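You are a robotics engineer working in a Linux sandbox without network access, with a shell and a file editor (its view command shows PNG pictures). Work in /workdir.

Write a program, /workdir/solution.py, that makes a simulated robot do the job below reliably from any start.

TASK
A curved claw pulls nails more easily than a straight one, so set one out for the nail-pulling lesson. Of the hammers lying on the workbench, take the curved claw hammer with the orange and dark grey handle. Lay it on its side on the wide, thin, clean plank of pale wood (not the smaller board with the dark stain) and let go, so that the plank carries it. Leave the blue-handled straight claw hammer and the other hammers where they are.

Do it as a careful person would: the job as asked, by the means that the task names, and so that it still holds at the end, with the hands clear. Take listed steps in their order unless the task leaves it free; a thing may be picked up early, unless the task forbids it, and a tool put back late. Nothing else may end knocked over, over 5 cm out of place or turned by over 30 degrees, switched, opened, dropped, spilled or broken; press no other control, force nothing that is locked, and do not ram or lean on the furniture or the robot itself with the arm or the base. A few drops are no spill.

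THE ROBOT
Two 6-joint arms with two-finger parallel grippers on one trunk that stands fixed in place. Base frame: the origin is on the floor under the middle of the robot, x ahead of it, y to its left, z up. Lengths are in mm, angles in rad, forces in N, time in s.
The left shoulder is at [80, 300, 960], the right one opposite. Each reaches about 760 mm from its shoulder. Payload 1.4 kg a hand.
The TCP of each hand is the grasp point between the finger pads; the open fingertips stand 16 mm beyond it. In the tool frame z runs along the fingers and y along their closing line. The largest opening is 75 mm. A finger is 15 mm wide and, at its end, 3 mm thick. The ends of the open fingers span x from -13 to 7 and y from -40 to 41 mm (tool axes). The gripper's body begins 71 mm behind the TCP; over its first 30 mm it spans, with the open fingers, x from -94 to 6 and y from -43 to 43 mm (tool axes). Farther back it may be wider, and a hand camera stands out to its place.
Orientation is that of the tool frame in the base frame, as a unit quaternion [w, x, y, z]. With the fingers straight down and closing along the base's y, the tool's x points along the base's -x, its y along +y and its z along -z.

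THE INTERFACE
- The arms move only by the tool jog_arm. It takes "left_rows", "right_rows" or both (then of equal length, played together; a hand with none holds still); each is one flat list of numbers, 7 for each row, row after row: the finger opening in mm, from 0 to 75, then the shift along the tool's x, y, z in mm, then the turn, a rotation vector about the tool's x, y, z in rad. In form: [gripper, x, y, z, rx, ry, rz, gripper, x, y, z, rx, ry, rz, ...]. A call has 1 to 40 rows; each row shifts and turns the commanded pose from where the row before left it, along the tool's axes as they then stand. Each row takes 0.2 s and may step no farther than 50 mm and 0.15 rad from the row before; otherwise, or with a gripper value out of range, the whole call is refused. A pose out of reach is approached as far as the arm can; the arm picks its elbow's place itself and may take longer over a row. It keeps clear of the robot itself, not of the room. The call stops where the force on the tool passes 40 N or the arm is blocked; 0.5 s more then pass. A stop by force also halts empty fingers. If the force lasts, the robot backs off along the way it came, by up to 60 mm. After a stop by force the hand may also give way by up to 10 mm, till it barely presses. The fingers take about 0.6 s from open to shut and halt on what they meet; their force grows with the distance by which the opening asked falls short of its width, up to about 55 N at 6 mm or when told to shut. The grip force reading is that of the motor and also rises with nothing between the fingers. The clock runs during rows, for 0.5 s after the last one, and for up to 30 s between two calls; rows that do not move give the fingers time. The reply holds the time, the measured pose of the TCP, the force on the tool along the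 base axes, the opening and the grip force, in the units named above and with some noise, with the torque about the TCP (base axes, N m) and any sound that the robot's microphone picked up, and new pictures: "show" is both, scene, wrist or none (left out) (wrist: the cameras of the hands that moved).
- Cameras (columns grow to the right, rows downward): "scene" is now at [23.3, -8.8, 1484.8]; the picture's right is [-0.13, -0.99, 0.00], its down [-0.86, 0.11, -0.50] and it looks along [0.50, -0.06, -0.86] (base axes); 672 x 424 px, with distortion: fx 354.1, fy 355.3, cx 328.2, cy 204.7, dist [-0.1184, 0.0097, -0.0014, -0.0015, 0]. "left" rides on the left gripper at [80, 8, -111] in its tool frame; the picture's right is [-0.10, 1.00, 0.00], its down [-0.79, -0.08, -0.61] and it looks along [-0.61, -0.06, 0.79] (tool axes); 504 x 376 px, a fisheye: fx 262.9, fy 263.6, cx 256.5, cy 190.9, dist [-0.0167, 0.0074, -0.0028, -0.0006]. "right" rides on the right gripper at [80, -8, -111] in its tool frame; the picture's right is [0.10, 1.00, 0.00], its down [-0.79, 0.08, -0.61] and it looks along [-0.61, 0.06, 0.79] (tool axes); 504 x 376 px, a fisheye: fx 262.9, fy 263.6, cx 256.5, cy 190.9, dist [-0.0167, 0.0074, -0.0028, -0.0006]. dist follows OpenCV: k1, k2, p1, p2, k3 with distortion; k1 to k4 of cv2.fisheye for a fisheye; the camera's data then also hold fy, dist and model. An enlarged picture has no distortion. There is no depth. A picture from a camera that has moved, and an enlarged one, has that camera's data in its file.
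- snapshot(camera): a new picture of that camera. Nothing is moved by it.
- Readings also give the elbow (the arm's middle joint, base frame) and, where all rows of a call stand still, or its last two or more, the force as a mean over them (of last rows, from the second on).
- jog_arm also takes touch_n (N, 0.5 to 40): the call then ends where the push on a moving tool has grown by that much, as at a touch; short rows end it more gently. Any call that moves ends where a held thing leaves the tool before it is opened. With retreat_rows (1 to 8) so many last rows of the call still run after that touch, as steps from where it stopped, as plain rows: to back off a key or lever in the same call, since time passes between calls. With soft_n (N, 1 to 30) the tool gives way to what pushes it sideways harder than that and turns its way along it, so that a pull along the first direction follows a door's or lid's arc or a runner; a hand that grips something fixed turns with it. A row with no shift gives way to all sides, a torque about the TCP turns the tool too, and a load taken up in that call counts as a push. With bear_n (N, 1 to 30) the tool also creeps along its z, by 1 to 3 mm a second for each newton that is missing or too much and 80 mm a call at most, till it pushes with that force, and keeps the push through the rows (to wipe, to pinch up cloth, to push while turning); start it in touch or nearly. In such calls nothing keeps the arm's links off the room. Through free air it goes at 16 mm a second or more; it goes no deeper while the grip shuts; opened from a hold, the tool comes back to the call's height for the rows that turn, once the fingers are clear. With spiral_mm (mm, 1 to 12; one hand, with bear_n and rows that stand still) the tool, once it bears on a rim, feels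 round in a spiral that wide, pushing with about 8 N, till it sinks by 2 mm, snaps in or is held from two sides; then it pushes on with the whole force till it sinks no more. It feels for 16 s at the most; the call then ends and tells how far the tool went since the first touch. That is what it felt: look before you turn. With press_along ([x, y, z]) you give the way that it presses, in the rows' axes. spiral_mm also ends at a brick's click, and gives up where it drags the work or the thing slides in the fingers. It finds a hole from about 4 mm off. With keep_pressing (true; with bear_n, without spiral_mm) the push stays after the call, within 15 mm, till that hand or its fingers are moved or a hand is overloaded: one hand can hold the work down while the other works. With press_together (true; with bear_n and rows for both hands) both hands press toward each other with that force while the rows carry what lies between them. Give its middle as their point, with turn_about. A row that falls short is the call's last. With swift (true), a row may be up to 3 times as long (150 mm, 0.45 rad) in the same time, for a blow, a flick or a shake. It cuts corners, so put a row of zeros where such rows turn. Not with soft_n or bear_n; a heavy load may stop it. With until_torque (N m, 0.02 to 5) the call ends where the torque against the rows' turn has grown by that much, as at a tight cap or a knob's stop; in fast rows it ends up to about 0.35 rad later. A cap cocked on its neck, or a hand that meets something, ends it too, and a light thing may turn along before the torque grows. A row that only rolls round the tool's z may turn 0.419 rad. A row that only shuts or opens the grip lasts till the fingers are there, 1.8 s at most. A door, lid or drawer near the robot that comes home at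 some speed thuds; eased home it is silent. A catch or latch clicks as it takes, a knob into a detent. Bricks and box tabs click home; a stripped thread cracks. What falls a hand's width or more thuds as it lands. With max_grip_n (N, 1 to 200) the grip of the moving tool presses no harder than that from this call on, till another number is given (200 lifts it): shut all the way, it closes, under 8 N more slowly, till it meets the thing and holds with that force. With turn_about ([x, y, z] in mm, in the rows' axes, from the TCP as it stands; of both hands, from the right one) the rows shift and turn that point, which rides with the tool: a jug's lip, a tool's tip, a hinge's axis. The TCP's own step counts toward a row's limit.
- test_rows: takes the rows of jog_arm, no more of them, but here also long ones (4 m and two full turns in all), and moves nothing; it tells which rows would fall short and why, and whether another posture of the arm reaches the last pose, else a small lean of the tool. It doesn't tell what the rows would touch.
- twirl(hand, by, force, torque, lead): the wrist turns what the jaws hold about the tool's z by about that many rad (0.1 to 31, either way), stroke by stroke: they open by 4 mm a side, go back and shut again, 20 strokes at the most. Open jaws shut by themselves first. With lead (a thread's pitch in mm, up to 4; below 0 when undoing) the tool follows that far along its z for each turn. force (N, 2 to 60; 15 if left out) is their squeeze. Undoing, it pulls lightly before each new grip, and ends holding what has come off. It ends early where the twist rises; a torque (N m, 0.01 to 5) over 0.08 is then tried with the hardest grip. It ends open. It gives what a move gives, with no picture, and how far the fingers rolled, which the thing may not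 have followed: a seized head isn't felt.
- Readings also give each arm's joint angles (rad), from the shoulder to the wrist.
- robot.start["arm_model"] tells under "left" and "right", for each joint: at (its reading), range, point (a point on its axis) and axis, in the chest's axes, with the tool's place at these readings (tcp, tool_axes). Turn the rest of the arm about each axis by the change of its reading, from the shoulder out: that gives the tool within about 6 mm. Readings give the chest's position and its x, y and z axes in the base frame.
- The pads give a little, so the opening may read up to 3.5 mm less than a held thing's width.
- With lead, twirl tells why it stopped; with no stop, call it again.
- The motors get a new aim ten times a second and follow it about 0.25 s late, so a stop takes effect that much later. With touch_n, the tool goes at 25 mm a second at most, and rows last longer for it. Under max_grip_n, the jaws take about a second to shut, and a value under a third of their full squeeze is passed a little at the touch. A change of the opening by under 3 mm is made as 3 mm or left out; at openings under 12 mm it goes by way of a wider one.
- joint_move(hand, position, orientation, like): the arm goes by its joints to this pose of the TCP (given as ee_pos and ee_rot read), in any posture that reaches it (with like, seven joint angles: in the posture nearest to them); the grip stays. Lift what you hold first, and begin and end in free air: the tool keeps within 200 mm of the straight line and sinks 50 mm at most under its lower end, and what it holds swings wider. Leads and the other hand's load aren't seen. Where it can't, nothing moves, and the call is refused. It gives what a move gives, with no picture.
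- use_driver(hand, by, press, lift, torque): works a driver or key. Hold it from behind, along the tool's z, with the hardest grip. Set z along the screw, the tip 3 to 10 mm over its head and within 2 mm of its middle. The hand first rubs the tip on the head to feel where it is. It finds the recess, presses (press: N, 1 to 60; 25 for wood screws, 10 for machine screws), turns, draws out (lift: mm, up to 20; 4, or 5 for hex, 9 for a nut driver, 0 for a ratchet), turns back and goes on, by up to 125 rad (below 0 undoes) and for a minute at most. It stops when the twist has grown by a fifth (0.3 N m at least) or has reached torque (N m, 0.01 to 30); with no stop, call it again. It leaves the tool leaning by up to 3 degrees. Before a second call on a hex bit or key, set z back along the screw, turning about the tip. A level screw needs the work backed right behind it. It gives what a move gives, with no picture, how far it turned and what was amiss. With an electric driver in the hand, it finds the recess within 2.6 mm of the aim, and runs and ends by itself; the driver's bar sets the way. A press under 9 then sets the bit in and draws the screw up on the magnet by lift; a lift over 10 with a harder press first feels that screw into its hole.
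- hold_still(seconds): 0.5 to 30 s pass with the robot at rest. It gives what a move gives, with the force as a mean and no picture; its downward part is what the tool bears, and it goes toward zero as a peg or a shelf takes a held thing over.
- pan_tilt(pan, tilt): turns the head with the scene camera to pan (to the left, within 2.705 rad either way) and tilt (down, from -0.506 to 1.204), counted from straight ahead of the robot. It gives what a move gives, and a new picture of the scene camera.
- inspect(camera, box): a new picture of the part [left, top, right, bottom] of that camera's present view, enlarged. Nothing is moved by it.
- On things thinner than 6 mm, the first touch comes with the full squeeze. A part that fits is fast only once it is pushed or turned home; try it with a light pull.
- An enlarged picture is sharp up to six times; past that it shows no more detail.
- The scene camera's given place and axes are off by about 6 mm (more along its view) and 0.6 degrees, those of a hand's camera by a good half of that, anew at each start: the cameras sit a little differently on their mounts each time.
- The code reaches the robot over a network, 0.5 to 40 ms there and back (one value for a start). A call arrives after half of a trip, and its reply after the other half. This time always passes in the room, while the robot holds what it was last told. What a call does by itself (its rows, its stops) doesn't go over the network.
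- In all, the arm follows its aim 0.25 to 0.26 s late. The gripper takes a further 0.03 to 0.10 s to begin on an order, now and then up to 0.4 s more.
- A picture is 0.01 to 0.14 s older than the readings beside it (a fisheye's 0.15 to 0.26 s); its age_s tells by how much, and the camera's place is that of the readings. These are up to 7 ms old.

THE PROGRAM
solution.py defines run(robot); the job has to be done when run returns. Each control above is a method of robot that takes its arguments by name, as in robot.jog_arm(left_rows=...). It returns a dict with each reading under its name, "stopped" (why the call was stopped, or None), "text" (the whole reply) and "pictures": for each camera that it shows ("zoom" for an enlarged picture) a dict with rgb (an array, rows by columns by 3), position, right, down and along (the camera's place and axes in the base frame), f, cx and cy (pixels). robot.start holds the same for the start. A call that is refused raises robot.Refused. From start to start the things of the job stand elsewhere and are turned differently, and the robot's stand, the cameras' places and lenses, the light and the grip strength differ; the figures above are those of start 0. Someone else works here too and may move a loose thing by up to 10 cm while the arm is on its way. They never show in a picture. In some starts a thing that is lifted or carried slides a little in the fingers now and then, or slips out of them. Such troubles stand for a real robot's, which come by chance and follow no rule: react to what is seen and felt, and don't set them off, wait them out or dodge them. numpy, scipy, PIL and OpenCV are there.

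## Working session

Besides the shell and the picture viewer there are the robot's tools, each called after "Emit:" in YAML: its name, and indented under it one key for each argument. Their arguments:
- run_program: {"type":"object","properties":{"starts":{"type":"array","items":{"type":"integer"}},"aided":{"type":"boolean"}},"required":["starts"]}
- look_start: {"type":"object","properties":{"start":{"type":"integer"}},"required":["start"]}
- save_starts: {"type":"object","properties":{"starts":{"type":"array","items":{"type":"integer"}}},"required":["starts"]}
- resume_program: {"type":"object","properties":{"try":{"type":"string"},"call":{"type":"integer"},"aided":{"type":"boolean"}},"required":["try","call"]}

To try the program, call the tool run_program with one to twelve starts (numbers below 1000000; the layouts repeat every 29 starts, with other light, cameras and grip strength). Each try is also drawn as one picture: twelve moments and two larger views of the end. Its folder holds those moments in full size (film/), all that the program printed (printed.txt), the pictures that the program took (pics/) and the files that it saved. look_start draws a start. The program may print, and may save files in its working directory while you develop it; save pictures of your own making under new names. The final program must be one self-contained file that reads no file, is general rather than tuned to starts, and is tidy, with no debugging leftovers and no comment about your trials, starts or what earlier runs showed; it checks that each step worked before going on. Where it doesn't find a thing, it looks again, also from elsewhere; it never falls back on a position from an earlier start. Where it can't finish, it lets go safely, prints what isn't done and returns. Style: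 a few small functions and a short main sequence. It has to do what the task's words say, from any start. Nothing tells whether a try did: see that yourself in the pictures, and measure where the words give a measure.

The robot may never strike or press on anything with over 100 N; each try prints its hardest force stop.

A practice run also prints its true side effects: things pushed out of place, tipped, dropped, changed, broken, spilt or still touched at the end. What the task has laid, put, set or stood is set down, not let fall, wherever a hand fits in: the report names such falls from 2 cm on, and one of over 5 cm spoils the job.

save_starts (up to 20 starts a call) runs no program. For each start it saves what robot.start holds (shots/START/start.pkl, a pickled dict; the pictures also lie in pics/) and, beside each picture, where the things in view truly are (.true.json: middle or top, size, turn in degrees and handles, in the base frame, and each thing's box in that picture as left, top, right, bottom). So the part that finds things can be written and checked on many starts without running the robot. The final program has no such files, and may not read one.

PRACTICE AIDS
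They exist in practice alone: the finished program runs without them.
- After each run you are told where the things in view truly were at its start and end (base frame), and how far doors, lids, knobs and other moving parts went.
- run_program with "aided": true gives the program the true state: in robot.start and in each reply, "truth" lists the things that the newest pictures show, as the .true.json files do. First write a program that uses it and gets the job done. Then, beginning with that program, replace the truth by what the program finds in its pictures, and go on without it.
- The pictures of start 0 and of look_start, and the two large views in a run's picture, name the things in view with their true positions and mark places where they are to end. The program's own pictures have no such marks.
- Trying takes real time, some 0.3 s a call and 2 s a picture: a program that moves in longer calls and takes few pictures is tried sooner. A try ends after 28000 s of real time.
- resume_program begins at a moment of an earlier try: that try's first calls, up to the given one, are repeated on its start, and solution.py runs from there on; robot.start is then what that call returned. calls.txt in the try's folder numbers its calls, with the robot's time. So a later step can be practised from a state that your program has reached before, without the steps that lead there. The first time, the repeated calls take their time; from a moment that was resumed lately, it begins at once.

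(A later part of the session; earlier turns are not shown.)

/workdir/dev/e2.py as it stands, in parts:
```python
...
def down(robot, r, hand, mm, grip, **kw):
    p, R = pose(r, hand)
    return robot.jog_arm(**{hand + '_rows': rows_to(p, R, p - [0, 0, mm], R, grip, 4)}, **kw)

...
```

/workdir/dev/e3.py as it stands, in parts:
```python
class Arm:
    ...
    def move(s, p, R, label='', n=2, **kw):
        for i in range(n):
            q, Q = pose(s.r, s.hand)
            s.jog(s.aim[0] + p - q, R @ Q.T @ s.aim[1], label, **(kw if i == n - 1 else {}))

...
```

View /workdir/dev/m.jpg

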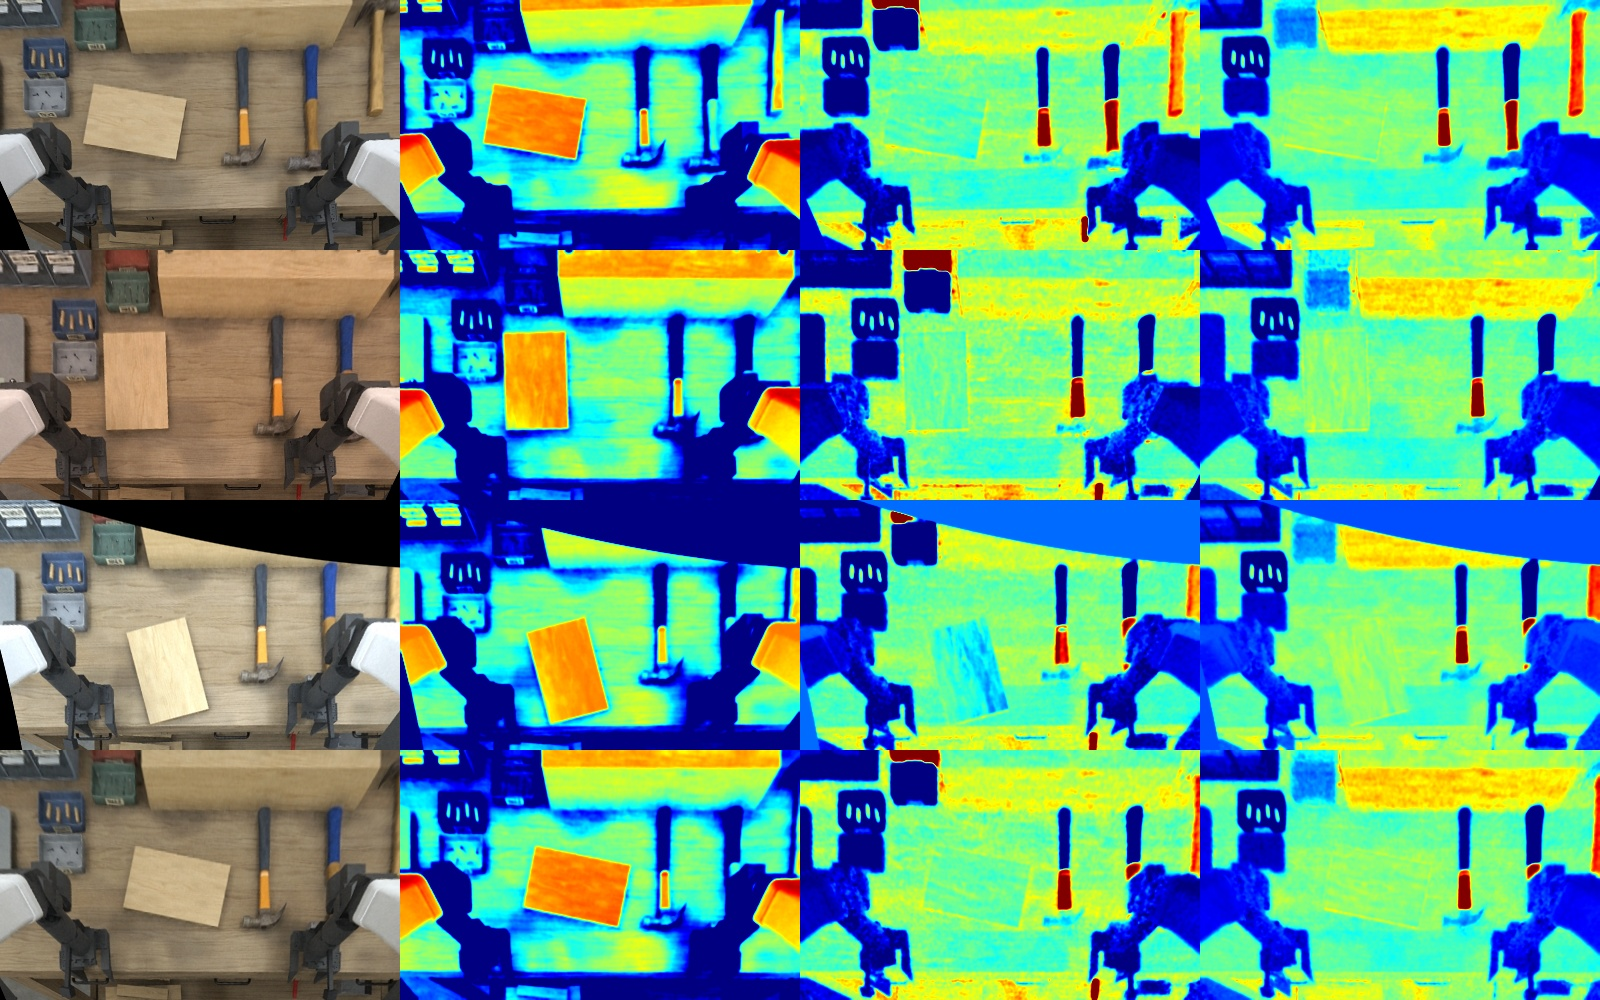

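```bash
cd /workdir; cat > dev/sol.py <<'E'
"""Lay the claw hammer with the orange and grey handle on its side on the pale plank.

Lengths are in mm, angles in rad. A flat pose is (x, y, yaw) in the base frame. The hammer's
pose is that of its balance point, with the yaw pointing from the head along the handle.
A hand's pose is (x, y, z, yaw, tilt), where tilt leans the fingers forward from straight down.
"""
import cv2
import numpy as np
from scipy.spatial.transform import Rotation

BENCH = 880.0
PLANK_HALF = np.array([140.0, 90.0])
PLANK_THICK = 12.0

# The hammer, in its own frame.
COLLAR = -30.0                      # where the orange shaft leaves the head
HEAD = np.array([[-75, -55], [-75, 55], [-20, -60], [-20, 60]], float)
MIDDLE = np.array([[86.0, 0.0]])
SPINE = np.array([[a, 0.0] for a in range(-78, 253, 5)])
BODY_RADIUS = 17.0                  # circles of this radius about BODY cover the hammer
BODY = np.array([[a, 0] for a in range(-42, 240, 20)] + [[-63, b] for b in range(-45, 46, 15)]
                + [[-30, -48], [-30, 48]], float)
WEIGHT = 6.9                        # N

# The arms.
UP = np.array([0.0, 0.0, 1.0])
UPPER_ARM, FOREARM = 264.0, 252.2
STIFFNESS = (80e3, 80e3, 10e3, 10e3)    # N mm / rad: shoulder, elbow, wrist pitch, wrist yaw
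TILTS = np.radians([12, 18, 24, 30, 36, 41])    # more would bring the hand camera to the bench
TIP = 17.0                          # height of the TCP when the fingertips touch
CARRY, HOVER = 38.0, 52.0           # heights of the laden and of the empty hand on their way
OPEN = 62.0

# The grid on which pictures are laid flat.
CELL = 2.0
CORNER = np.array([200.0, -750.0])
GRID = CORNER + CELL * np.moveaxis(np.mgrid[:420, :750], 0, -1)
HEAD_AIMS = ((0.0, 0.85), (-0.35, 0.9), (0.35, 0.9), (0.0, 1.05), (0.0, 0.7))


# ---------------------------------------------------------------- plane geometry

def wrap(angle):
    return (angle + np.pi) % (2 * np.pi) - np.pi


def unit(v):
    return v / np.linalg.norm(v, axis=-1, keepdims=True)


def combos(*axes):
    return np.stack(np.meshgrid(*axes, indexing="ij"), -1).reshape(-1, len(axes))


def points_at(poses, local):
    """Where the local points of a thing lie, for one flat pose or many."""
    x, y, yaw = np.moveaxis(np.asarray(poses)[..., None], -2, 0)
    a, b = np.asarray(local, float).T
    cos, sin = np.cos(yaw), np.sin(yaw)
    return np.stack([x + a * cos - b * sin, y + a * sin + b * cos], -1)


def inset(plank, points):
    """How far the points lie inside the plank's edge; below 0 outside."""
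    cos, sin = np.cos(plank[2]), np.sin(plank[2])
    return (PLANK_HALF - abs((points - plank[:2]) @ [[cos, -sin], [sin, cos]])).min(-1)


def margins(hammer, plank):
    """How far the hammer's head and its middle lie inside the plank's edge."""
    return [inset(plank, points_at(hammer, part)).min(-1) for part in (HEAD, MIDDLE)]


def level_under(pose, plank):
    return BENCH + PLANK_THICK * (inset(plank, pose[..., :2]) > 0)


def cells(image, points):
    """The values of a grid image at the points."""
    index = np.rint((points - CORNER) / CELL).astype(int)
    return image[index[..., 0].clip(0, image.shape[0] - 1), index[..., 1].clip(0, image.shape[1] - 1)]


# ---------------------------------------------------------------- seeing

def project(picture, points):
    """The pixels at which a camera shows these points."""
    x, y, z = ((points - picture["position"]) @ picture[axis] for axis in ("right", "down", "along"))
    k = picture["dist"]
    if picture["model"] == "fisheye":
        radius = np.hypot(x, y) + 1e-9
        angle = np.arctan2(radius, z)
        scale = angle * np.polyval([*k[::-1], 1], angle ** 2) / radius
        u, v = x * scale, y * scale
    else:
        x, y = x / np.maximum(z, 1), y / np.maximum(z, 1)
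        r2 = np.minimum(x * x + y * y, 3)
        scale = np.polyval([k[4], k[1], k[0], 1], r2)
        u = x * scale + 2 * k[2] * x * y + k[3] * (r2 + 2 * x * x)
        v = y * scale + 2 * k[3] * x * y + k[2] * (r2 + 2 * y * y)
    return np.stack([picture["f"] * u + picture["cx"], picture["fy"] * v + picture["cy"]], -1)


class TopView:
    """A picture laid flat at a height, its colours as log ratios to the wood around a place."""

    def __init__(self, picture, height, around=(570, 0), extent=(170, 380)):
        pixels = project(picture, np.dstack([GRID, np.full(GRID.shape[:2], height)])).astype(np.float32)
        smooth = cv2.GaussianBlur(picture["rgb"].astype(np.float32), (0, 0), 0.7)
        rgb = cv2.remap(smooth, pixels, None, cv2.INTER_LINEAR)
        self.seen = rgb.max(-1) > 6
        red, green, blue = np.moveaxis(np.log(rgb + 4), -1, 0)
        near = self.seen & (abs(GRID - around) < extent).all(-1)
        self.light, self.red, self.yellow = (
            layer - (np.median(layer[near]) if near.any() else 0)
            for layer in ((red + green) / 2, red - green, green - blue))
        self.orange = (self.red + self.yellow > 0.42) & (self.yellow > 0.22) & (self.light > -0.55)
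        self.grey = (self.seen & (self.light < -0.25) & (self.red > -0.45)
                     & (self.yellow < -0.12) & (self.yellow > -0.62))


def find_hammer(view):
    """The pose of the orange shaft that runs on into a dark grey grip, or None."""
    mask = cv2.morphologyEx(view.orange.astype(np.uint8), cv2.MORPH_OPEN, np.ones((3, 3), np.uint8))
    count, labels, stats, _ = cv2.connectedComponentsWithStats(mask)
    grip = combos(np.arange(150, 230, 4), [-5, 0, 5])
    best, found = 0.6, None
    for label in range(1, count):
        if not 1000 < stats[label, cv2.CC_STAT_AREA] * CELL ** 2 < 5000:
            continue
        blob = GRID[labels == label]
        centre = blob.mean(0)
        spread, axes = np.linalg.eigh(np.cov(blob.T))
        if spread[1] < 4 * spread[0]:
            continue
        for axis in (axes[:, 1], -axes[:, 1]):
            collar = np.percentile((blob - centre) @ axis, 2) - CELL
            pose = np.array([*(centre + (collar - COLLAR) * axis), np.arctan2(axis[1], axis[0])])
            greyness = cells(view.grey, points_at(pose, grip)).mean()
            if greyness > best:
                best, found = greyness, pose
    return found


def plank_fit(view, poses, gap):
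    """For each pose, the share of the plank's outline at which wood steps up to paler wood."""
    wood = view.seen & (abs(view.red) < 0.13) & (abs(view.yellow) < 0.15)
    light = np.where(wood, view.light, np.nan)
    ends, sides = combos([-1, 1], np.linspace(-0.8, 0.8, 9)), combos(np.linspace(-0.88, 0.88, 14), [-1, 1])
    rim = np.vstack([ends, sides])
    inner, outer = (cells(light, points_at(poses, rim * PLANK_HALF + way * gap * np.trunc(rim)))
                    for way in (-1, 1))
    pale = inner > 0.02
    return np.nan_to_num(np.clip((inner - outer) / 0.25, -1, pale)).mean(-1)


def find_plank(view):
    """The pose that fits the plank's outline best, and how well it fits (1 at best)."""
    poses = combos(np.arange(330, 820, 12), np.arange(-450, 500, 12), np.arange(0, np.pi, 0.105))
    steps = combos(*[np.arange(-4, 5)] * 3) * [1, 1, 0.009]
    best = poses[plank_fit(view, poses, 13).argmax()]
    for size, gap in ((3, 7), (1, 3)):
        poses = best + size * steps
        fit = plank_fit(view, poses, gap)
        best = poses[fit > fit.max() - 0.02].mean(0)
    return best, plank_fit(view, best, 6)


def distance_inside(mask):
    return CELL * cv2.distanceTransform(mask.astype(np.uint8), cv2.DIST_L2, 5)


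class Bench:
    """What one picture tells: the hammer, the plank, and the room that other things leave."""

    def __init__(self, picture):
        view = TopView(picture, BENCH + PLANK_THICK)
        self.plank, fit = find_plank(view)
        self.hammer = find_hammer(TopView(picture, BENCH + 20))
        self.complete = fit > 0.55 and self.hammer is not None
        if not self.complete:
            return
        own = np.ones(GRID.shape[:2], np.uint8)
        for point in points_at(self.hammer, BODY):
            own[tuple(np.rint((point - CORNER) / CELL).astype(int).clip(0, np.array(own.shape) - 1))] = 0
        own = (distance_inside(own) < BODY_RADIUS + 22) | (inset(self.plank, GRID) > -12)
        if level_under(self.hammer, self.plank) > BENCH:
            raised = find_hammer(TopView(picture, BENCH + PLANK_THICK + 20))
            self.hammer = self.hammer if raised is None else raised

        red, yellow = (cv2.blur(layer, (5, 5)) for layer in (view.red, view.yellow))
        bare = view.seen & (abs(red) < 0.09) & (yellow > -0.11) & (yellow < 0.055) & (view.light > -0.5)
        bare = cv2.medianBlur((bare | own).astype(np.uint8), 7)
        labels = cv2.connectedComponents(bare)[1]
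        top = labels == cells(labels, self.plank[:2])
        front = GRID[np.argmax(top[:, abs(GRID[0, :, 1]) < 350].mean(1) > 0.7), 0, 0]
        self.footing = distance_inside(top)
        self.room = distance_inside(top | (GRID[..., 0] < front + 20))

    def clearance(self, poses):
        """The gap between a hammer at these poses and all other things but the plank."""
        return cells(self.room, points_at(poses, BODY)).min(-1) - BODY_RADIUS

    def carries_hammer(self):
        head, middle = margins(self.hammer, self.plank)
        return head > -6 and middle > 12


def survey(robot):
    """Look over the bench, with the head aimed elsewhere until hammer and plank both show."""
    for pan, tilt in HEAD_AIMS:
        bench = Bench(robot.pan_tilt(pan=pan, tilt=tilt)["pictures"]["scene"])
        if bench.complete:
            return bench
    return None
E
cat > dev/tsee.py <<'E'
import sys, pickle, json, time; sys.path.insert(0,'dev')
from sol import *
np.set_printoptions(precision=1, suppress=True, linewidth=200)
ims=[]; E=[]
for i in range(int(sys.argv[1]),int(sys.argv[2])):
    s=pickle.load(open(f'shots/{i}/start.pkl','rb')); pic=s['pictures']['scene']
    t={x['name']:x for x in json.load(open(f'shots/{i}/pics/000_scene.true.json'))['things']}
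    H=np.array(t['orange curved claw hammer']['centre'][:2]+[0.])-[86.5,0,0]; P=np.array(t['thin plank']['centre'][:2]+[np.radians(t['thin plank']['yaw'])])
    t0=time.time(); b=Bench(pic); dt=time.time()-t0
    v=TopView(pic,892); fit=plank_fit(v,b.plank,6)
    ep=b.plank-P; ep[2]=np.degrees(wrap(2*ep[2])/2)
    eh=None if b.hammer is None else (b.hammer-H)*[1,1,57.3]
    if eh is not None: E.append([*ep,*eh,*(ep-eh)[:2],fit])
    if not b.complete or fit<0.8 or abs(ep-eh).max()>9: print(i,b.complete,'plank',ep,round(fit,2),'hammer',eh,round(dt,1),s['chest position'])
    if b.complete:
        px=project(pic,np.dstack([GRID,np.full(GRID.shape[:2],892)])).astype(np.float32)
        im=cv2.remap(pic['rgb'],px,None,1)[...,::-1].copy()
        im[(b.room>0)&(b.room<3.5)]=(0,0,255); im[(b.footing>0)&(b.footing<3.5)]=(0,255,0)
        ims.append(cv2.resize(im[::-1,::-1][40:,75:-75],None,fx=.55,fy=.55,interpolation=cv2.INTER_AREA))
E=np.array(E); np.set_printoptions(precision=2); print('mean',E.mean(0),'\nstd',E.std(0),'\nmax',abs(E).max(0))
ims=ims[:20]
cv2.imwrite('dev/m.jpg',np.vstack([np.hstack(ims[k:k+5]) for k in range(0,len(ims)-4,5)]))
E
python3 dev/tsee.py 0 40
```

```text
1 True plank [-10.6   3.1   1.1] 1.0 hammer [-0.9  4.4  1.7] 0.7 [0.1, 0.1, 960.0]
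2 True plank [-8.5 -3.   0.3] 1.0 hammer [  55.5 -203.1 -179.6] 0.7 [-0.0, -0.0, 960.0]
3 True plank [ 1.2  7.6 -0.4] 0.93 hammer [  57.4 -179.8 -179.2] 0.6 [0.1, 0.1, 960.1]
4 True plank [ 9.3  6.  -0.6] 1.0 hammer [  63.4 -189.9 -179.7] 0.7 [-0.1, -0.1, 959.8]
12 True plank [ 6.2 10.6  0.2] 1.0 hammer [  71.5 -190.  -179. ] 0.7 [0.0, -0.1, 959.8]
21 True plank [7.  2.3 0.6] 1.0 hammer [  67.6 -189.9 -179.1] 0.7 [-0.1, -0.2, 960.3]
28 True plank [-9.1  0.2  0.7] 0.99 hammer [  45.4 -182.5 -178.5] 0.7 [0.0, -0.0, 959.9]
31 True plank [13.2  9.   0.7] 1.0 hammer [  77.6 -191.7 -179.2] 0.6 [-0.1, 0.0, 960.0]
32 True plank [-6.9  5.4  0.5] 0.89 hammer [  47.4 -177.  -179.1] 0.5 [0.0, -0.2, 960.0]
39 True plank [10.3 -3.4 -0.3] 1.0 hammer [  69.5 -200.2 -179.9] 0.6 [-0.1, -0.1, 959.8]
mean [  1.51   1.98   0.12  16.24 -40.65 -39.72 -14.72  42.63   0.99] 
std [ 7.46  6.27  0.47 25.69 80.45 75.18 24.23 81.26  0.02] 
max [ 15.55  12.94   1.09  77.62 203.13 179.89  65.35 200.65   1.  ]
```

View /workdir/dev/m.jpg

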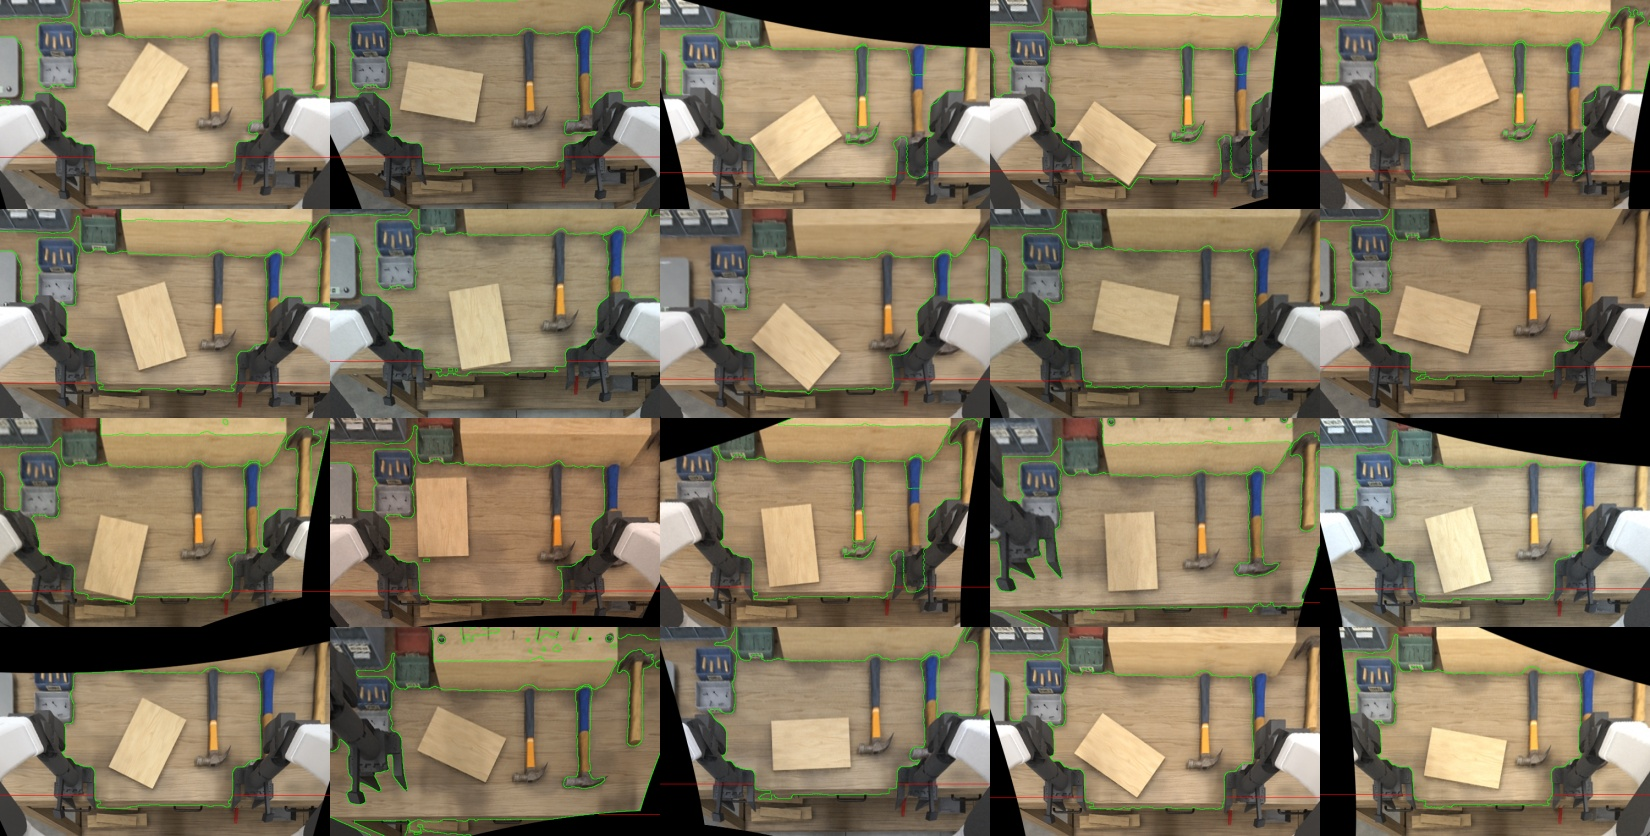

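Emit:
save_starts:
  starts: [40,41,42,43,44,45,46,47,48,49,50,51,52,53,54,55,56,57,58,59]

```text
shots/40: start.pkl, pics/000_scene.true.json, pics/000_right.true.json, pics/000_left.true.json
shots/41: start.pkl, pics/000_scene.true.json, pics/000_right.true.json, pics/000_left.true.json
shots/42: start.pkl, pics/000_scene.true.json, pics/000_right.true.json, pics/000_left.true.json
shots/43: start.pkl, pics/000_scene.true.json, pics/000_right.true.json, pics/000_left.true.json
shots/44: start.pkl, pics/000_scene.true.json, pics/000_right.true.json, pics/000_left.true.json
shots/45: start.pkl, pics/000_scene.true.json, pics/000_right.true.json, pics/000_left.true.json
shots/46: start.pkl, pics/000_scene.true.json, pics/000_right.true.json, pics/000_left.true.json
shots/47: start.pkl, pics/000_scene.true.json, pics/000_right.true.json, pics/000_left.true.json
shots/48: start.pkl, pics/000_scene.true.json, pics/000_right.true.json, pics/000_left.true.json
shots/49: start.pkl, pics/000_scene.true.json, pics/000_right.true.json, pics/000_left.true.json
shots/50: start.pkl, pics/000_scene.true.json, pics/000_right.true.json, pics/000_left.true.json
shots/51: start.pkl, pics/000_scene.true.json, pics/000_right.true.json, pics/000_left.true.json
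shots/52: start.pkl, pics/000_scene.true.json, pics/000_right.true.json, pics/000_left.true.json
shots/53: start.pkl, pics/000_scene.true.json, pics/000_right.true.json, pics/000_left.true.json
shots/54: start.pkl, pics/000_scene.true.json, pics/000_right.true.json, pics/000_left.true.json
shots/55: start.pkl, pics/000_scene.true.json, pics/000_right.true.json, pics/000_left.true.json
shots/56: start.pkl, pics/000_scene.true.json, pics/000_right.true.json, pics/000_left.true.json
shots/57: start.pkl, pics/000_scene.true.json, pics/000_right.true.json, pics/000_left.true.json
shots/58: start.pkl, pics/000_scene.true.json, pics/000_right.true.json, pics/000_left.true.json
shots/59: start.pkl, pics/000_scene.true.json, pics/000_right.true.json, pics/000_left.true.json
```

Emit:
save_starts:
  starts: [60,61,62,63,64,65,66,67,68,69,70,71,72,73,74,75,76,77,78,79]

```text
shots/60: start.pkl, pics/000_scene.true.json, pics/000_right.true.json, pics/000_left.true.json
shots/61: start.pkl, pics/000_scene.true.json, pics/000_right.true.json, pics/000_left.true.json
shots/62: start.pkl, pics/000_scene.true.json, pics/000_right.true.json, pics/000_left.true.json
shots/63: start.pkl, pics/000_scene.true.json, pics/000_right.true.json, pics/000_left.true.json
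shots/64: start.pkl, pics/000_scene.true.json, pics/000_right.true.json, pics/000_left.true.json
shots/65: start.pkl, pics/000_scene.true.json, pics/000_right.true.json, pics/000_left.true.json
shots/66: start.pkl, pics/000_scene.true.json, pics/000_right.true.json, pics/000_left.true.json
shots/67: start.pkl, pics/000_scene.true.json, pics/000_right.true.json, pics/000_left.true.json
shots/68: start.pkl, pics/000_scene.true.json, pics/000_right.true.json, pics/000_left.true.json
shots/69: start.pkl, pics/000_scene.true.json, pics/000_right.true.json, pics/000_left.true.json
shots/70: start.pkl, pics/000_scene.true.json, pics/000_right.true.json, pics/000_left.true.json
shots/71: start.pkl, pics/000_scene.true.json, pics/000_right.true.json, pics/000_left.true.json
shots/72: start.pkl, pics/000_scene.true.json, pics/000_right.true.json, pics/000_left.true.json
shots/73: start.pkl, pics/000_scene.true.json, pics/000_right.true.json, pics/000_left.true.json
shots/74: start.pkl, pics/000_scene.true.json, pics/000_right.true.json, pics/000_left.true.json
shots/75: start.pkl, pics/000_scene.true.json, pics/000_right.true.json, pics/000_left.true.json
shots/76: start.pkl, pics/000_scene.true.json, pics/000_right.true.json, pics/000_left.true.json
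shots/77: start.pkl, pics/000_scene.true.json, pics/000_right.true.json, pics/000_left.true.json
shots/78: start.pkl, pics/000_scene.true.json, pics/000_right.true.json, pics/000_left.true.json
shots/79: start.pkl, pics/000_scene.true.json, pics/000_right.true.json, pics/000_left.true.json
```

```bash
cd /workdir; cat > dev/tcol.py <<'E'
import sys, pickle, json, time; sys.path.insert(0,'dev')
from sol import *
np.set_printoptions(precision=2, suppress=True, linewidth=200)
S={k:[] for k in ('orange','grey','brown','blue','beam','plank','head')}
for i in range(80):
    s=pickle.load(open(f'shots/{i}/start.pkl','rb')); pic=s['pictures']['scene']
    t={x['name']:x for x in json.load(open(f'shots/{i}/pics/000_scene.true.json'))['things']}
    H=np.array(t['orange curved claw hammer']['centre'][:2]+[0.])-[86.5,0,0]; P=np.array(t['thin plank']['centre'][:2]+[np.radians(t['thin plank']['yaw'])])
    v=TopView(pic,900); p,_=find_plank(TopView(pic,892)); H[:2]+=p[:2]-P[:2]
    for k,(a0,a1,b) in dict(orange=(-15,50,0),grey=(100,200,0),brown=(30,60,-205),blue=(130,200,-205),beam=(300,330,100),head=(-70,-45,0)).items():
        pts=points_at(H,combos(np.arange(a0,a1,2),[b-4,b,b+4]))
        if not cells(v.seen,pts).all(): continue
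        f=[np.median(cells(l,pts)) for l in (v.light,v.red,v.yellow)]
        if k=='brown' and f[2]<0.2: continue
        if k=='blue' and f[1]>-0.3: continue
        S[k].append(f)
    pts=points_at(p,combos(np.arange(-100,100,10),np.arange(-60,60,10)))
    S['plank'].append([np.median(cells(l,pts)) for l in (v.light,v.red,v.yellow)])
for k,a in S.items():
    a=np.array(a); print(k,len(a),'min',a.min(0),'med',np.median(a,0),'max',a.max(0))
for run,labs in (('004',('over','near','nearer')),('005',('near','touch','shut'))):
  for lab,r in pickle.load(open(f'runs/{run}_start0/log.pkl','rb'))[:8]:
    if lab in labs:
        v=TopView(r['pictures']['right'],900,(580,-181),(120,120)); H=np.array([588,-183,0.03])
        print(lab,[np.array([np.median(cells(l,points_at(H,combos(np.arange(a0,a1,2),[-3,0,3])))) for l in (v.light,v.red,v.yellow)]) for a0,a1 in ((-10,50),(100,200))],find_hammer(v))
E
python3 dev/tcol.py
```

```text
orange 80 min [0.18 0.09 0.44] med [0.28 0.23 0.67] max [0.41 0.28 0.78]
grey 80 min [-0.75 -0.22 -0.34] med [-0.67 -0.2  -0.33] max [-0.56 -0.17 -0.3 ]
brown 30 min [-0.42  0.12  0.24] med [-0.05  0.14  0.31] max [0.02 0.16 0.34]
blue 63 min [-1.09 -0.62 -0.91] med [-0.93 -0.56 -0.85] max [-0.76 -0.33 -0.68]
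beam 74 min [0.09 0.02 0.08] med [0.12 0.03 0.09] max [0.22 0.03 0.11]
plank 80 min [ 0.25 -0.06 -0.  ] med [ 0.32 -0.01  0.01] max [ 0.43 -0.    0.03]
head 80 min [-0.49 -0.05 -0.14] med [-0.18 -0.04 -0.11] max [-0.05 -0.   -0.09]
over [array([0.22, 0.28, 0.79], dtype=float32), array([-0.55, -0.16, -0.28], dtype=float32)] [ 581.48 -179.3     0.09]
near [array([0.22, 0.29, 0.78], dtype=float32), array([-0.56, -0.21, -0.33], dtype=float32)] [ 591.   -187.84    0.07]
nearer [array([0.09, 0.31, 0.77], dtype=float32), array([-0.51, -0.2 , -0.32], dtype=float32)] [ 590.91 -188.55    0.08]
near [array([0.01, 0.31, 0.67], dtype=float32), array([-0.45, -0.18, -0.3 ], dtype=float32)] [ 593.9  -185.28    0.07]
touch [array([0.03, 0.29, 0.44], dtype=float32), array([-0.27, -0.15, -0.25], dtype=float32)] None
shut [array([-0.38,  0.22,  0.22], dtype=float32), array([-0.25, -0.14, -0.25], dtype=float32)] None
```

```bash
cd /workdir; python3 - <<'E'
s=open('dev/sol.py').read()
s=s.replace("""self.orange = (self.red + self.yellow > 0.42) & (self.yellow > 0.22) & (self.light > -0.55)""","""self.orange = (self.red + self.yellow + self.light / 2 > 0.58) & (self.yellow > 0.25)""")
s=s.replace("combos(np.arange(150, 230, 4), [-5, 0, 5])","combos(np.arange(100, 210, 4), [-5, 0, 5])")
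s=s.replace("best, found = 0.6, None","best, found = 0.65, None")
s+='''

# ---------------------------------------------------------------- the arms

def hand_axes(yaw, tilt):
    """The tool's axes (as columns) for fingers that close level and lean by tilt toward yaw."""
    ahead = np.stack([np.cos(yaw), np.sin(yaw), np.zeros_like(yaw)], -1)
    z = np.sin(tilt) * ahead - np.cos(tilt) * UP
    y = np.cross(UP, ahead)
    return np.stack([np.cross(y, z), y, z], -1)


class Linkage:
    """Where an arm's joints lie when its TCP is at this place with these axes."""

    def __init__(self, base, tcp, axes):
        self.tcp, self.axes = tcp, axes
        self.wrist = tcp - 44 * axes[..., 0] - 166.6 * axes[..., 2]
        self.out = unit((self.wrist - base) * [1, 1, 0])
        self.pitch_axis = np.cross(UP, self.out)
        self.yaw_axis = unit(np.cross(axes[..., 2], self.pitch_axis))
        self.link = np.cross(self.pitch_axis, self.yaw_axis)
        self.shoulder = base + 20 * self.out
        self.knuckle = self.wrist - 73.9 * self.link
        line = self.knuckle - self.shoulder
        self.span = np.linalg.norm(line, axis=-1, keepdims=True)
        along = (self.span ** 2 + UPPER_ARM ** 2 - FOREARM ** 2) / (2 * self.span)
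        rise = np.sqrt(np.maximum(UPPER_ARM ** 2 - along ** 2, 0))
        self.elbow = self.shoulder + (along * line + rise * np.cross(line, self.pitch_axis)) / self.span

    def slack(self):
        """About how many mm the pose keeps from the limits of stretch, wrist bend and roll."""
        bend = np.arccos((unit(self.knuckle - self.elbow) * self.link).sum(-1).clip(-1, 1))
        roll = np.arccos((-self.yaw_axis * self.axes[..., 0]).sum(-1).clip(-1, 1))
        return np.min([511 - self.span[..., 0], 150 * (1.74 - bend), 150 * (1.95 - roll)], 0)

    def sag(self, weight):
        """The shift and the turn by which the soft joints give way to a weight at the TCP."""
        joints = ((self.shoulder, self.pitch_axis), (self.elbow, self.pitch_axis),
                  (self.knuckle, self.pitch_axis), (self.wrist, self.yaw_axis))
        shift, turn = np.zeros(3), np.zeros(3)
        for (point, axis), stiffness in zip(joints, STIFFNESS):
            lever = np.cross(axis, self.tcp - point)
            angle = -weight * lever[2] / stiffness
            shift, turn = shift + angle * lever, turn + angle * axis
        return shift, turn


class Arm:
    """One arm. It keeps track of the commanded pose, which the soft joints only come near."""

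    def __init__(self, robot, name, side):
        self.robot, self.name, self.side = robot, name, side
        self.base = np.array(robot.start["chest position"]) + [60, 300 * side, 0]
        self.reply = robot.start
        self.opening = OPEN
        self.resync()

    def reading(self, key):
        return self.reply[f"{self.name}_{key}"]

    def measured(self):
        """The TCP's place and axes as they read."""
        axes = Rotation.from_quat(np.roll(self.reading("ee_rot"), -1)).as_matrix()
        return np.array(self.reading("ee_pos"), float), axes

    def resync(self):
        """Take the hand as unladen and commanded to where it is."""
        self.aim = tcp, axes = self.measured()
        yaw, tilt = np.arctan2(-axes[0, 1], axes[1, 1]), np.arctan2(-axes[2, 0], -axes[2, 2])
        self.pose, self.load = np.array([*tcp, yaw, tilt]), 0.0

    def slack(self, poses, tilt, level, lift):
        """The reach to spare for working at flat poses on this level, and for rising from them."""
        axes = hand_axes(poses[..., 2], tilt)
        tcp = np.concatenate([poses[..., :2], np.full_like(poses[..., :1], level + TIP)], -1)
        raised = tcp + lift * UP + 0.45 * lift * unit((self.base - tcp) * [1, 1, 0])
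        return np.minimum(*(Linkage(self.base, point, axes).slack() for point in (tcp, raised)))

    def drawn_back(self, pose, by):
        """The flat pose, shifted toward this arm's base."""
        return pose + by * unit((self.base - pose) * [1, 1, 0])

    def send(self, rows, **options):
        """Play the rows; False if the call was stopped."""
        self.reply = self.robot.jog_arm(**{f"{self.name}_rows": np.ravel(rows).tolist()}, **options)
        if self.reply["stopped"]:
            self.resync()
        return not self.reply["stopped"]

    def glide(self, pose, load=None, speed=120.0, **options):
        """Ease to a hand pose, aiming off by the sag of the load (N) that the hand bears there."""
        start, end = np.array([*self.pose, self.load]), np.array([*pose, self.load if load is None else load])
        way = end - start
        length = np.linalg.norm(way[:3]) + 180 * np.linalg.norm(way[3:5]) + 7 * abs(way[5])
        count = int(min(3 + np.ceil(length / speed / 0.2), 40))
        rows = []
        for share in (1 - np.cos(np.pi * np.arange(1, count + 1) / count)) / 2:
            *tcp, yaw, tilt, weight = start + share * way
            axes = hand_axes(yaw, tilt)
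            shift, turn = Linkage(self.base, np.array(tcp), axes).sag(weight)
            (before, frame), self.aim = self.aim, (tcp - shift, Rotation.from_rotvec(-turn).as_matrix() @ axes)
            rows.append([self.opening, *(self.aim[0] - before) @ frame,
                         *Rotation.from_matrix(frame.T @ self.aim[1]).as_rotvec()])
        self.pose, self.load = end[:5], end[5]
        return self.send(rows, **options)

    def set_opening(self, opening, **options):
        self.opening = opening
        return self.send([[opening, 0, 0, 0, 0, 0, 0]] * 2, **options)

    def holds(self):
        return self.opening == 0 and 17 < self.reading("grip_width") < 38

    def park(self):
        """Out to the side, clear of the bench and of the head camera's view."""
        self.glide([225, 480 * self.side, BENCH + 130, 0.6 * self.side, 0.2], speed=130)


# ---------------------------------------------------------------- planning

def route(arm, bench, start, end):
    """Flat poses that take the lifted hammer past the other things to the end, or None."""
    first, last = arm.drawn_back(start, 25), arm.drawn_back(end, 15)
    last[2] = first[2] + wrap(last[2] - first[2])
    for detour in (0, 40, 80):
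        bend = arm.drawn_back((first + last) / 2, detour)
        path = np.vstack([np.linspace(first, bend, 15), np.linspace(bend, last, 15)])
        if bench.clearance(path).min() > 0 and cells(bench.footing, path[:, :2]).min() > 30:
            return [first, bend, last] if detour else [first, last]
    return None


def plank_spots(bench):
    """Poses in which the plank carries the hammer, and their costs: little should hang over."""
    local = combos(np.arange(-90, 91, 6), np.arange(-60, 61, 6), np.radians(np.arange(0, 360, 5)))
    spots = np.column_stack([points_at(bench.plank, local[:, :2]), wrap(local[:, 2] + bench.plank[2])])
    head, middle = margins(spots, bench.plank)
    fits = (head > 4) & (middle > 22)
    spots, head, middle = spots[fits], head[fits], middle[fits]
    overhang = 5 * (inset(bench.plank, points_at(spots, SPINE)) < 0).sum(-1)
    gap = bench.clearance(spots)
    cost = (overhang + 3 * np.maximum(20 - head, 0) + 0.7 * np.maximum(80 - middle, 0)
            + 2 * np.maximum(18 - gap, 0))
    return spots[gap > 0], cost[gap > 0]


def bench_spots(bench):
    """Poses on the bare bench at which the hammer can change hands, and their costs."""
    spots = combos(np.arange(340, 660, 15), np.arange(-300, 301, 15), np.radians(np.arange(-100, 101, 10)))
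    body = points_at(spots, BODY)
    gap = np.minimum(cells(bench.footing, body), -inset(bench.plank, body)).min(-1) - BODY_RADIUS
    return spots[gap > 14], 1.5 * np.maximum(35 - gap[gap > 14], 0)


def strain(slack, tilt):
    """The cost of working close to an arm's limits, or with the hand leaning far."""
    return np.where(slack > 0, 1.2 * np.maximum(15 - slack, 0) + 15 * tilt ** 2, np.inf)


def cheapest(arm, bench, start, spots, costs):
    """The cost and the pose of the cheapest spot to which a route leads."""
    for index in np.argsort(costs)[:150]:
        if np.isfinite(costs[index]) and route(arm, bench, start, spots[index]):
            return costs[index], spots[index]
    return np.inf, None


def plan(bench, grips, later_grips):
    """The next move as (arm, tilt, target), or None.

    grips are the (arm, tilt) that can take the hammer now. They lay it on the plank, or, if one
    of later_grips does that much better, on the bench within the reach of that one.
    """
    finals, final_costs = plank_spots(bench)
    costs_by_grip = {(arm, tilt): final_costs + strain(arm.slack(finals, tilt, BENCH + PLANK_THICK, 26), tilt)
                     for arm, tilt in later_grips}
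    moves = [(np.inf, None)]
    for arm, tilt, extra in grips:
        cost, spot = cheapest(arm, bench, bench.hammer, finals, costs_by_grip[arm, tilt])
        moves.append((cost + extra, (arm, tilt, spot)))

    stops, stop_costs = bench_spots(bench)
    stop_costs = stop_costs + REGRASP + 0.03 * np.linalg.norm((stops - bench.hammer) * [1, 1, 150], axis=-1)
    for (taker, lean), costs in sorted(costs_by_grip.items(), key=lambda item: item[1].min(initial=np.inf)):
        if costs.min(initial=np.inf) + REGRASP >= min(move[0] for move in moves):
            break
        taking = stop_costs + strain(taker.slack(stops, lean, BENCH, HOVER) - 15, 0)
        for arm, tilt, extra in grips:
            cost, stop = cheapest(arm, bench, bench.hammer, stops,
                                  taking + strain(arm.slack(stops, tilt, BENCH, CARRY), tilt / 2))
            if stop is not None:
                moves.append((extra + cost + cheapest(taker, bench, stop, finals, costs)[0], (arm, tilt, stop)))
    return min(moves, key=lambda move: move[0])[1]


def grips_for(arms, bench):
    """The ways to take the hammer where it lies, as (arm, tilt, cost)."""
    level = level_under(bench.hammer, bench.plank)
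    grips = [(arm, tilt, strain(arm.slack(bench.hammer, tilt, level, HOVER), 0)) for arm in arms for tilt in TILTS]
    return [grip for grip in grips if np.isfinite(grip[2])]
'''
s=s.replace("OPEN = 62.0\n","OPEN = 62.0\nREGRASP = 30.0                      # a change of hands weighs as much as this overhang\n")
open('dev/sol.py','w').write(s)
E
python3 dev/tsee.py 0 80
cat > dev/tplan.py <<'E'
import sys, pickle, json, time, copy; sys.path.insert(0,'dev')
from sol import *
import sol
np.set_printoptions(precision=0, suppress=True, linewidth=200)
class R: pass
def synth(i, dh=(0,0,0), dp=(0,0,0)):
    """Bench built from the true layout, with obstacles as the top view shows them."""
    s=pickle.load(open(f'shots/{i}/start.pkl','rb'))
    t={x['name']:x for x in json.load(open(f'shots/{i}/pics/000_scene.true.json'))['things']}
    c=np.array(t['orange curved claw hammer']['centre'][:2]); b=Bench.__new__(Bench)
    b.hammer=np.array([c[0]-86.5,c[1],0])+dh; b.plank=np.array(t['thin plank']['centre'][:2]+[np.radians(t['thin plank']['yaw'])])+dp
    X,Y=np.moveaxis(GRID-c,-1,0)
    box=lambda x0,x1,y0,y1:(X>x0)&(X<x1)&(Y>y0)&(Y<y1)
    obst=box(163,900,-330,375)|box(165,900,390,520)|box(-20,150,508,650)|box(-190,170,-225,-182)|box(-200,-130,-285,-122)|box(-100,900,-900,-340)|box(-150,900,680,999)
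    own=np.ones(X.shape,np.uint8)
    for p in points_at(b.hammer,BODY): own[tuple(np.rint((p-CORNER)/CELL).astype(int))]=0
    own=(distance_inside(own)<BODY_RADIUS+22)|(inset(b.plank,GRID)>-12)
    top=((X>-282)&~obst)|own
    b.footing=distance_inside(top); b.room=distance_inside(top|(X<-262))
    r=R(); r.start=s
    return b,[Arm(r,'left',1),Arm(r,'right',-1)],obst,X
def sim(b,arms):
    out=''
    for leg in range(3):
        m=plan(b,grips_for(arms,b),[(a,t) for a in arms for t in TILTS])
        if m is None: return out+' NONE',None
        arm,tilt,spot=m
        out+=f' | {arm.name[0]} t{np.degrees(tilt):.0f} {spot*[1,1,57.3]} r{len(route(arm,b,b.hammer,spot))}'
        b.hammer=spot
        if b.carries_hammer():
            ov=5*(inset(b.plank,points_at(spot,SPINE))<0).sum()
            return out+f' over {ov} margins {np.array(margins(spot,b.plank))} dev {np.degrees(wrap(2*(spot[2]-b.plank[2]))/2):.0f} gap {b.clearance(spot):.0f} slack {arm.slack(spot,tilt,892,26):.0f}',ov
    return out+' LOOP',None
if __name__=='__main__':
    for i in range(29):
        b,arms,_,_=synth(i); t0=time.time(); print(i,sim(b,arms)[0],f'{time.time()-t0:.1f}s')
E
python3 dev/tplan.py
```

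```text
1 True plank [-10.6   3.1   1.1] 1.0 hammer [-0.7  4.   1.7] 0.6 [0.1, 0.1, 960.0]
47 True plank [10.   6.6  0.4] 1.0 hammer [19.5  0.7  0.4] 0.7 [-0.1, -0.0, 960.0]
mean [ 0.69  0.12  0.05  2.64  1.33  0.68 -1.95 -1.21  0.99] 
std [7.63 6.62 0.48 7.68 6.91 0.55 2.96 3.33 0.02] 
max [15.55 18.32  1.09 19.5  17.62  2.17  9.94  8.19  1.  ]
0  | r t24 [520. -75. -30.] r2 | l t41 [624.  84. -44.] r2 over 75 margins [21. 75.] dev -10 gap 19 slack 14 0.2s
1  | r t30 [520. -60. -10.] r2 | l t41 [632. 136. -56.] r2 over 135 margins [ 4. 23.] dev 45 gap 51 slack 3 0.2s
2  | r t18 [ 445. -120.  -10.] r2 | l t36 [446. 142. -56.] r2 over 70 margins [23. 90.] dev 0 gap 187 slack 137 0.2s
3  | r t30 [414. 115.  55.] r2 over 70 margins [23. 90.] dev 0 gap 66 slack 33 0.1s
4  | r t18 [ 490. -105.  -20.] r2 | l t41 [601. 143. -67.] r2 over 70 margins [23. 84.] dev 0 gap 71 slack 13 0.2s
5  | r t30 [491.  50.  17.] r2 over 70 margins [23. 84.] dev 0 gap 47 slack 17 0.1s
6  | r t30 [476.  53.   9.] r2 over 70 margins [23. 84.] dev 0 gap 105 slack 20 0.1s
7  | r t24 [436.  64.  48.] r2 over 65 margins [17. 84.] dev 0 gap 19 slack 27 0.1s
8  | r t41 [555.  30.  74.] r2 over 70 margins [18. 89.] dev -5 gap 53 slack 2 0.1s
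9  | r t24 [505. -75. -10.] r2 | l t41 [572. 189. -80.] r2 over 65 margins [14. 48.] dev 25 gap 64 slack 15 0.2s
10  | r t18 [460. -30. -20.] r2 | l t24 [415. 179. -13.] r2 over 70 margins [23. 90.] dev 0 gap 119 slack 117 0.2s
11  | r t12 [460. -30. -20.] r2 | l t24 [564. 171. -38.] r2 over 125 margins [ 5. 29.] dev -40 gap 13 slack 25 0.2s
12  | r t41 [448. 111.   6.] r2 over 70 margins [23. 90.] dev 0 gap 81 slack 29 0.1s
13  | r t24 [425.  67.   2.] r2 over 70 margins [23. 84.] dev 0 gap 51 slack 18 0.1s
14  | r t30 [446.  87.  14.] r2 over 70 margins [23. 90.] dev 0 gap 87 slack 20 0.1s
15  | r t12 [ 460. -120.  -20.] r2 | l t36 [492.  72. -26.] r2 over 70 margins [23. 84.] dev -0 gap 59 slack 109 0.3s
16  | r t41 [518.  85.  65.] r2 over 70 margins [23. 84.] dev 0 gap 59 slack 18 0.1s
17  | r t41 [526.  10.  87.] r2 over 70 margins [16. 85.] dev -5 gap 119 slack 12 0.1s
18  | r t30 [461.  96.  55.] r2 over 65 margins [17. 78.] dev -0 gap 21 slack 15 0.1s
19  | r t30 [477.  28.  80.] r2 over 70 margins [23. 84.] dev 0 gap 87 slack 25 0.1s
20  | r t41 [470.  92.  -7.] r2 over 70 margins [17. 68.] dev 15 gap 109 slack 10 0.1s
21  | r t36 [459. 113.  14.] r2 over 70 margins [23. 84.] dev 0 gap 75 slack 15 0.1s
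22  | r t12 [460. -90. -10.] r2 | l t36 [520. 171. -71.] r2 over 70 margins [23. 84.] dev 0 gap 84 slack 71 0.3s
23  | r t24 [458.  20.  95.] r2 over 70 margins [23. 84.] dev 0 gap 99 slack 14 0.1s
24  | r t36 [509.  43.  75.] r2 over 70 margins [23. 84.] dev 0 gap 62 slack 17 0.1s
25  | r t12 [ 460. -120.  -50.] r2 | l t36 [528.  82. -38.] r2 over 70 margins [23. 84.] dev 0 gap 49 slack 82 0.3s
26  | r t12 [460. -60. -10.] r2 | l t30 [578. 127. -41.] r2 over 60 margins [13. 48.] dev -25 gap 7 slack 26 0.2s
27  | r t24 [479.   9.  38.] r2 over 70 margins [23. 84.] dev 0 gap 105 slack 30 0.1s
28  | r t41 [490. 125.  26.] r2 over 70 margins [23. 84.] dev 0 gap 61 slack 17 0.1s
```

```bash
cd /workdir; cat > dev/tlean.py <<'E'
import sys; sys.path.insert(0,'dev')
from tplan import *
for i in (1,9,11,8):
    b,arms,_,_=synth(i); arm=arms[0] if i!=8 else arms[1]
    local = combos(np.arange(-90, 91, 4), np.arange(-60, 61, 4), np.radians(np.arange(0, 360, 2.5)))
    spots = np.column_stack([points_at(b.plank, local[:, :2]), wrap(local[:, 2] + b.plank[2])])
    head, middle = margins(spots, b.plank); k=(head>-4)&(middle>20); spots,head,middle=spots[k],head[k],middle[k]
    over=5*(inset(b.plank,points_at(spots,SPINE))<0).sum(-1); gap=b.clearance(spots)
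    cost=over+3*np.maximum(20-head,0)+0.7*np.maximum(80-middle,0)+2*np.maximum(45-middle,0)+np.where(gap>0,2*np.maximum(12-gap,0),1e9)
    for lean in (0,6,10,14):
        best=None
        for tilt in TILTS:
          for sg in (1,-1):
            ax=hand_axes(spots[:,2],tilt); ah=np.stack([np.cos(spots[:,2]),np.sin(spots[:,2]),0*spots[:,2]],-1)
            ax=Rotation.from_rotvec(ah*np.radians(lean)*sg).as_matrix()@ax
            tcp=np.column_stack([spots[:,:2],909+0*spots[:,0]]); raised=tcp+26*UP+12*unit((arm.base-tcp)*[1,1,0])
            sl=np.minimum(Linkage(arm.base,tcp,ax).slack(),Linkage(arm.base,raised,ax).slack())
            c=cost+strain(sl,tilt); j=c.argmin()
            if best is None or c[j]<best[0]: best=(c[j],np.degrees(tilt),over[j],head[j],middle[j],np.degrees(spots[j,2]),sl[j],gap[j])
        print(i,'lean',lean,'cost,tilt,over,head,mid,yaw,slack,gap',np.array(best))
E
python3 dev/tlean.py
```

```text
1 lean 0 cost,tilt,over,head,mid,yaw,slack,gap [265.  41. 120.  -1.  32. -58.   4.  63.]
1 lean 6 cost,tilt,over,head,mid,yaw,slack,gap [188.  41.  80.  -1.  48. -68.   2.  89.]
1 lean 10 cost,tilt,over,head,mid,yaw,slack,gap [146.  41.  40.  -2.  58.  52.   1.  33.]
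1 lean 14 cost,tilt,over,head,mid,yaw,slack,gap [125.  41.  65.  16.  46. -76.   1.  71.]
9 lean 0 cost,tilt,over,head,mid,yaw,slack,gap [110.  41.  65.  16.  46. -80.  13.  64.]
9 lean 6 cost,tilt,over,head,mid,yaw,slack,gap [  79.   12.   70.   21.   86. -102.    8.   61.]
9 lean 10 cost,tilt,over,head,mid,yaw,slack,gap [  71.   12.   70.   21.   86. -107.   16.   63.]
9 lean 14 cost,tilt,over,head,mid,yaw,slack,gap [  71.   12.   70.   21.   86. -107.   26.   63.]
11 lean 0 cost,tilt,over,head,mid,yaw,slack,gap [188.  24.  80.  -3.  48. -31.  37.   5.]
11 lean 6 cost,tilt,over,head,mid,yaw,slack,gap [186.  18.  80.  -3.  48. -31.  21.   5.]
11 lean 10 cost,tilt,over,head,mid,yaw,slack,gap [186.  18.  80.  -3.  48. -31.  25.   5.]
11 lean 14 cost,tilt,over,head,mid,yaw,slack,gap [186.  18.  80.  -3.  48. -31.  30.   5.]
8 lean 0 cost,tilt,over,head,mid,yaw,slack,gap [96. 41. 70. 18. 89. 74.  4. 51.]
8 lean 6 cost,tilt,over,head,mid,yaw,slack,gap [78. 41. 70. 21. 86. 77. 16. 49.]
8 lean 10 cost,tilt,over,head,mid,yaw,slack,gap [78. 41. 70. 21. 86. 77. 27. 49.]
8 lean 14 cost,tilt,over,head,mid,yaw,slack,gap [76. 36. 70. 21. 86. 77. 23. 49.]
```

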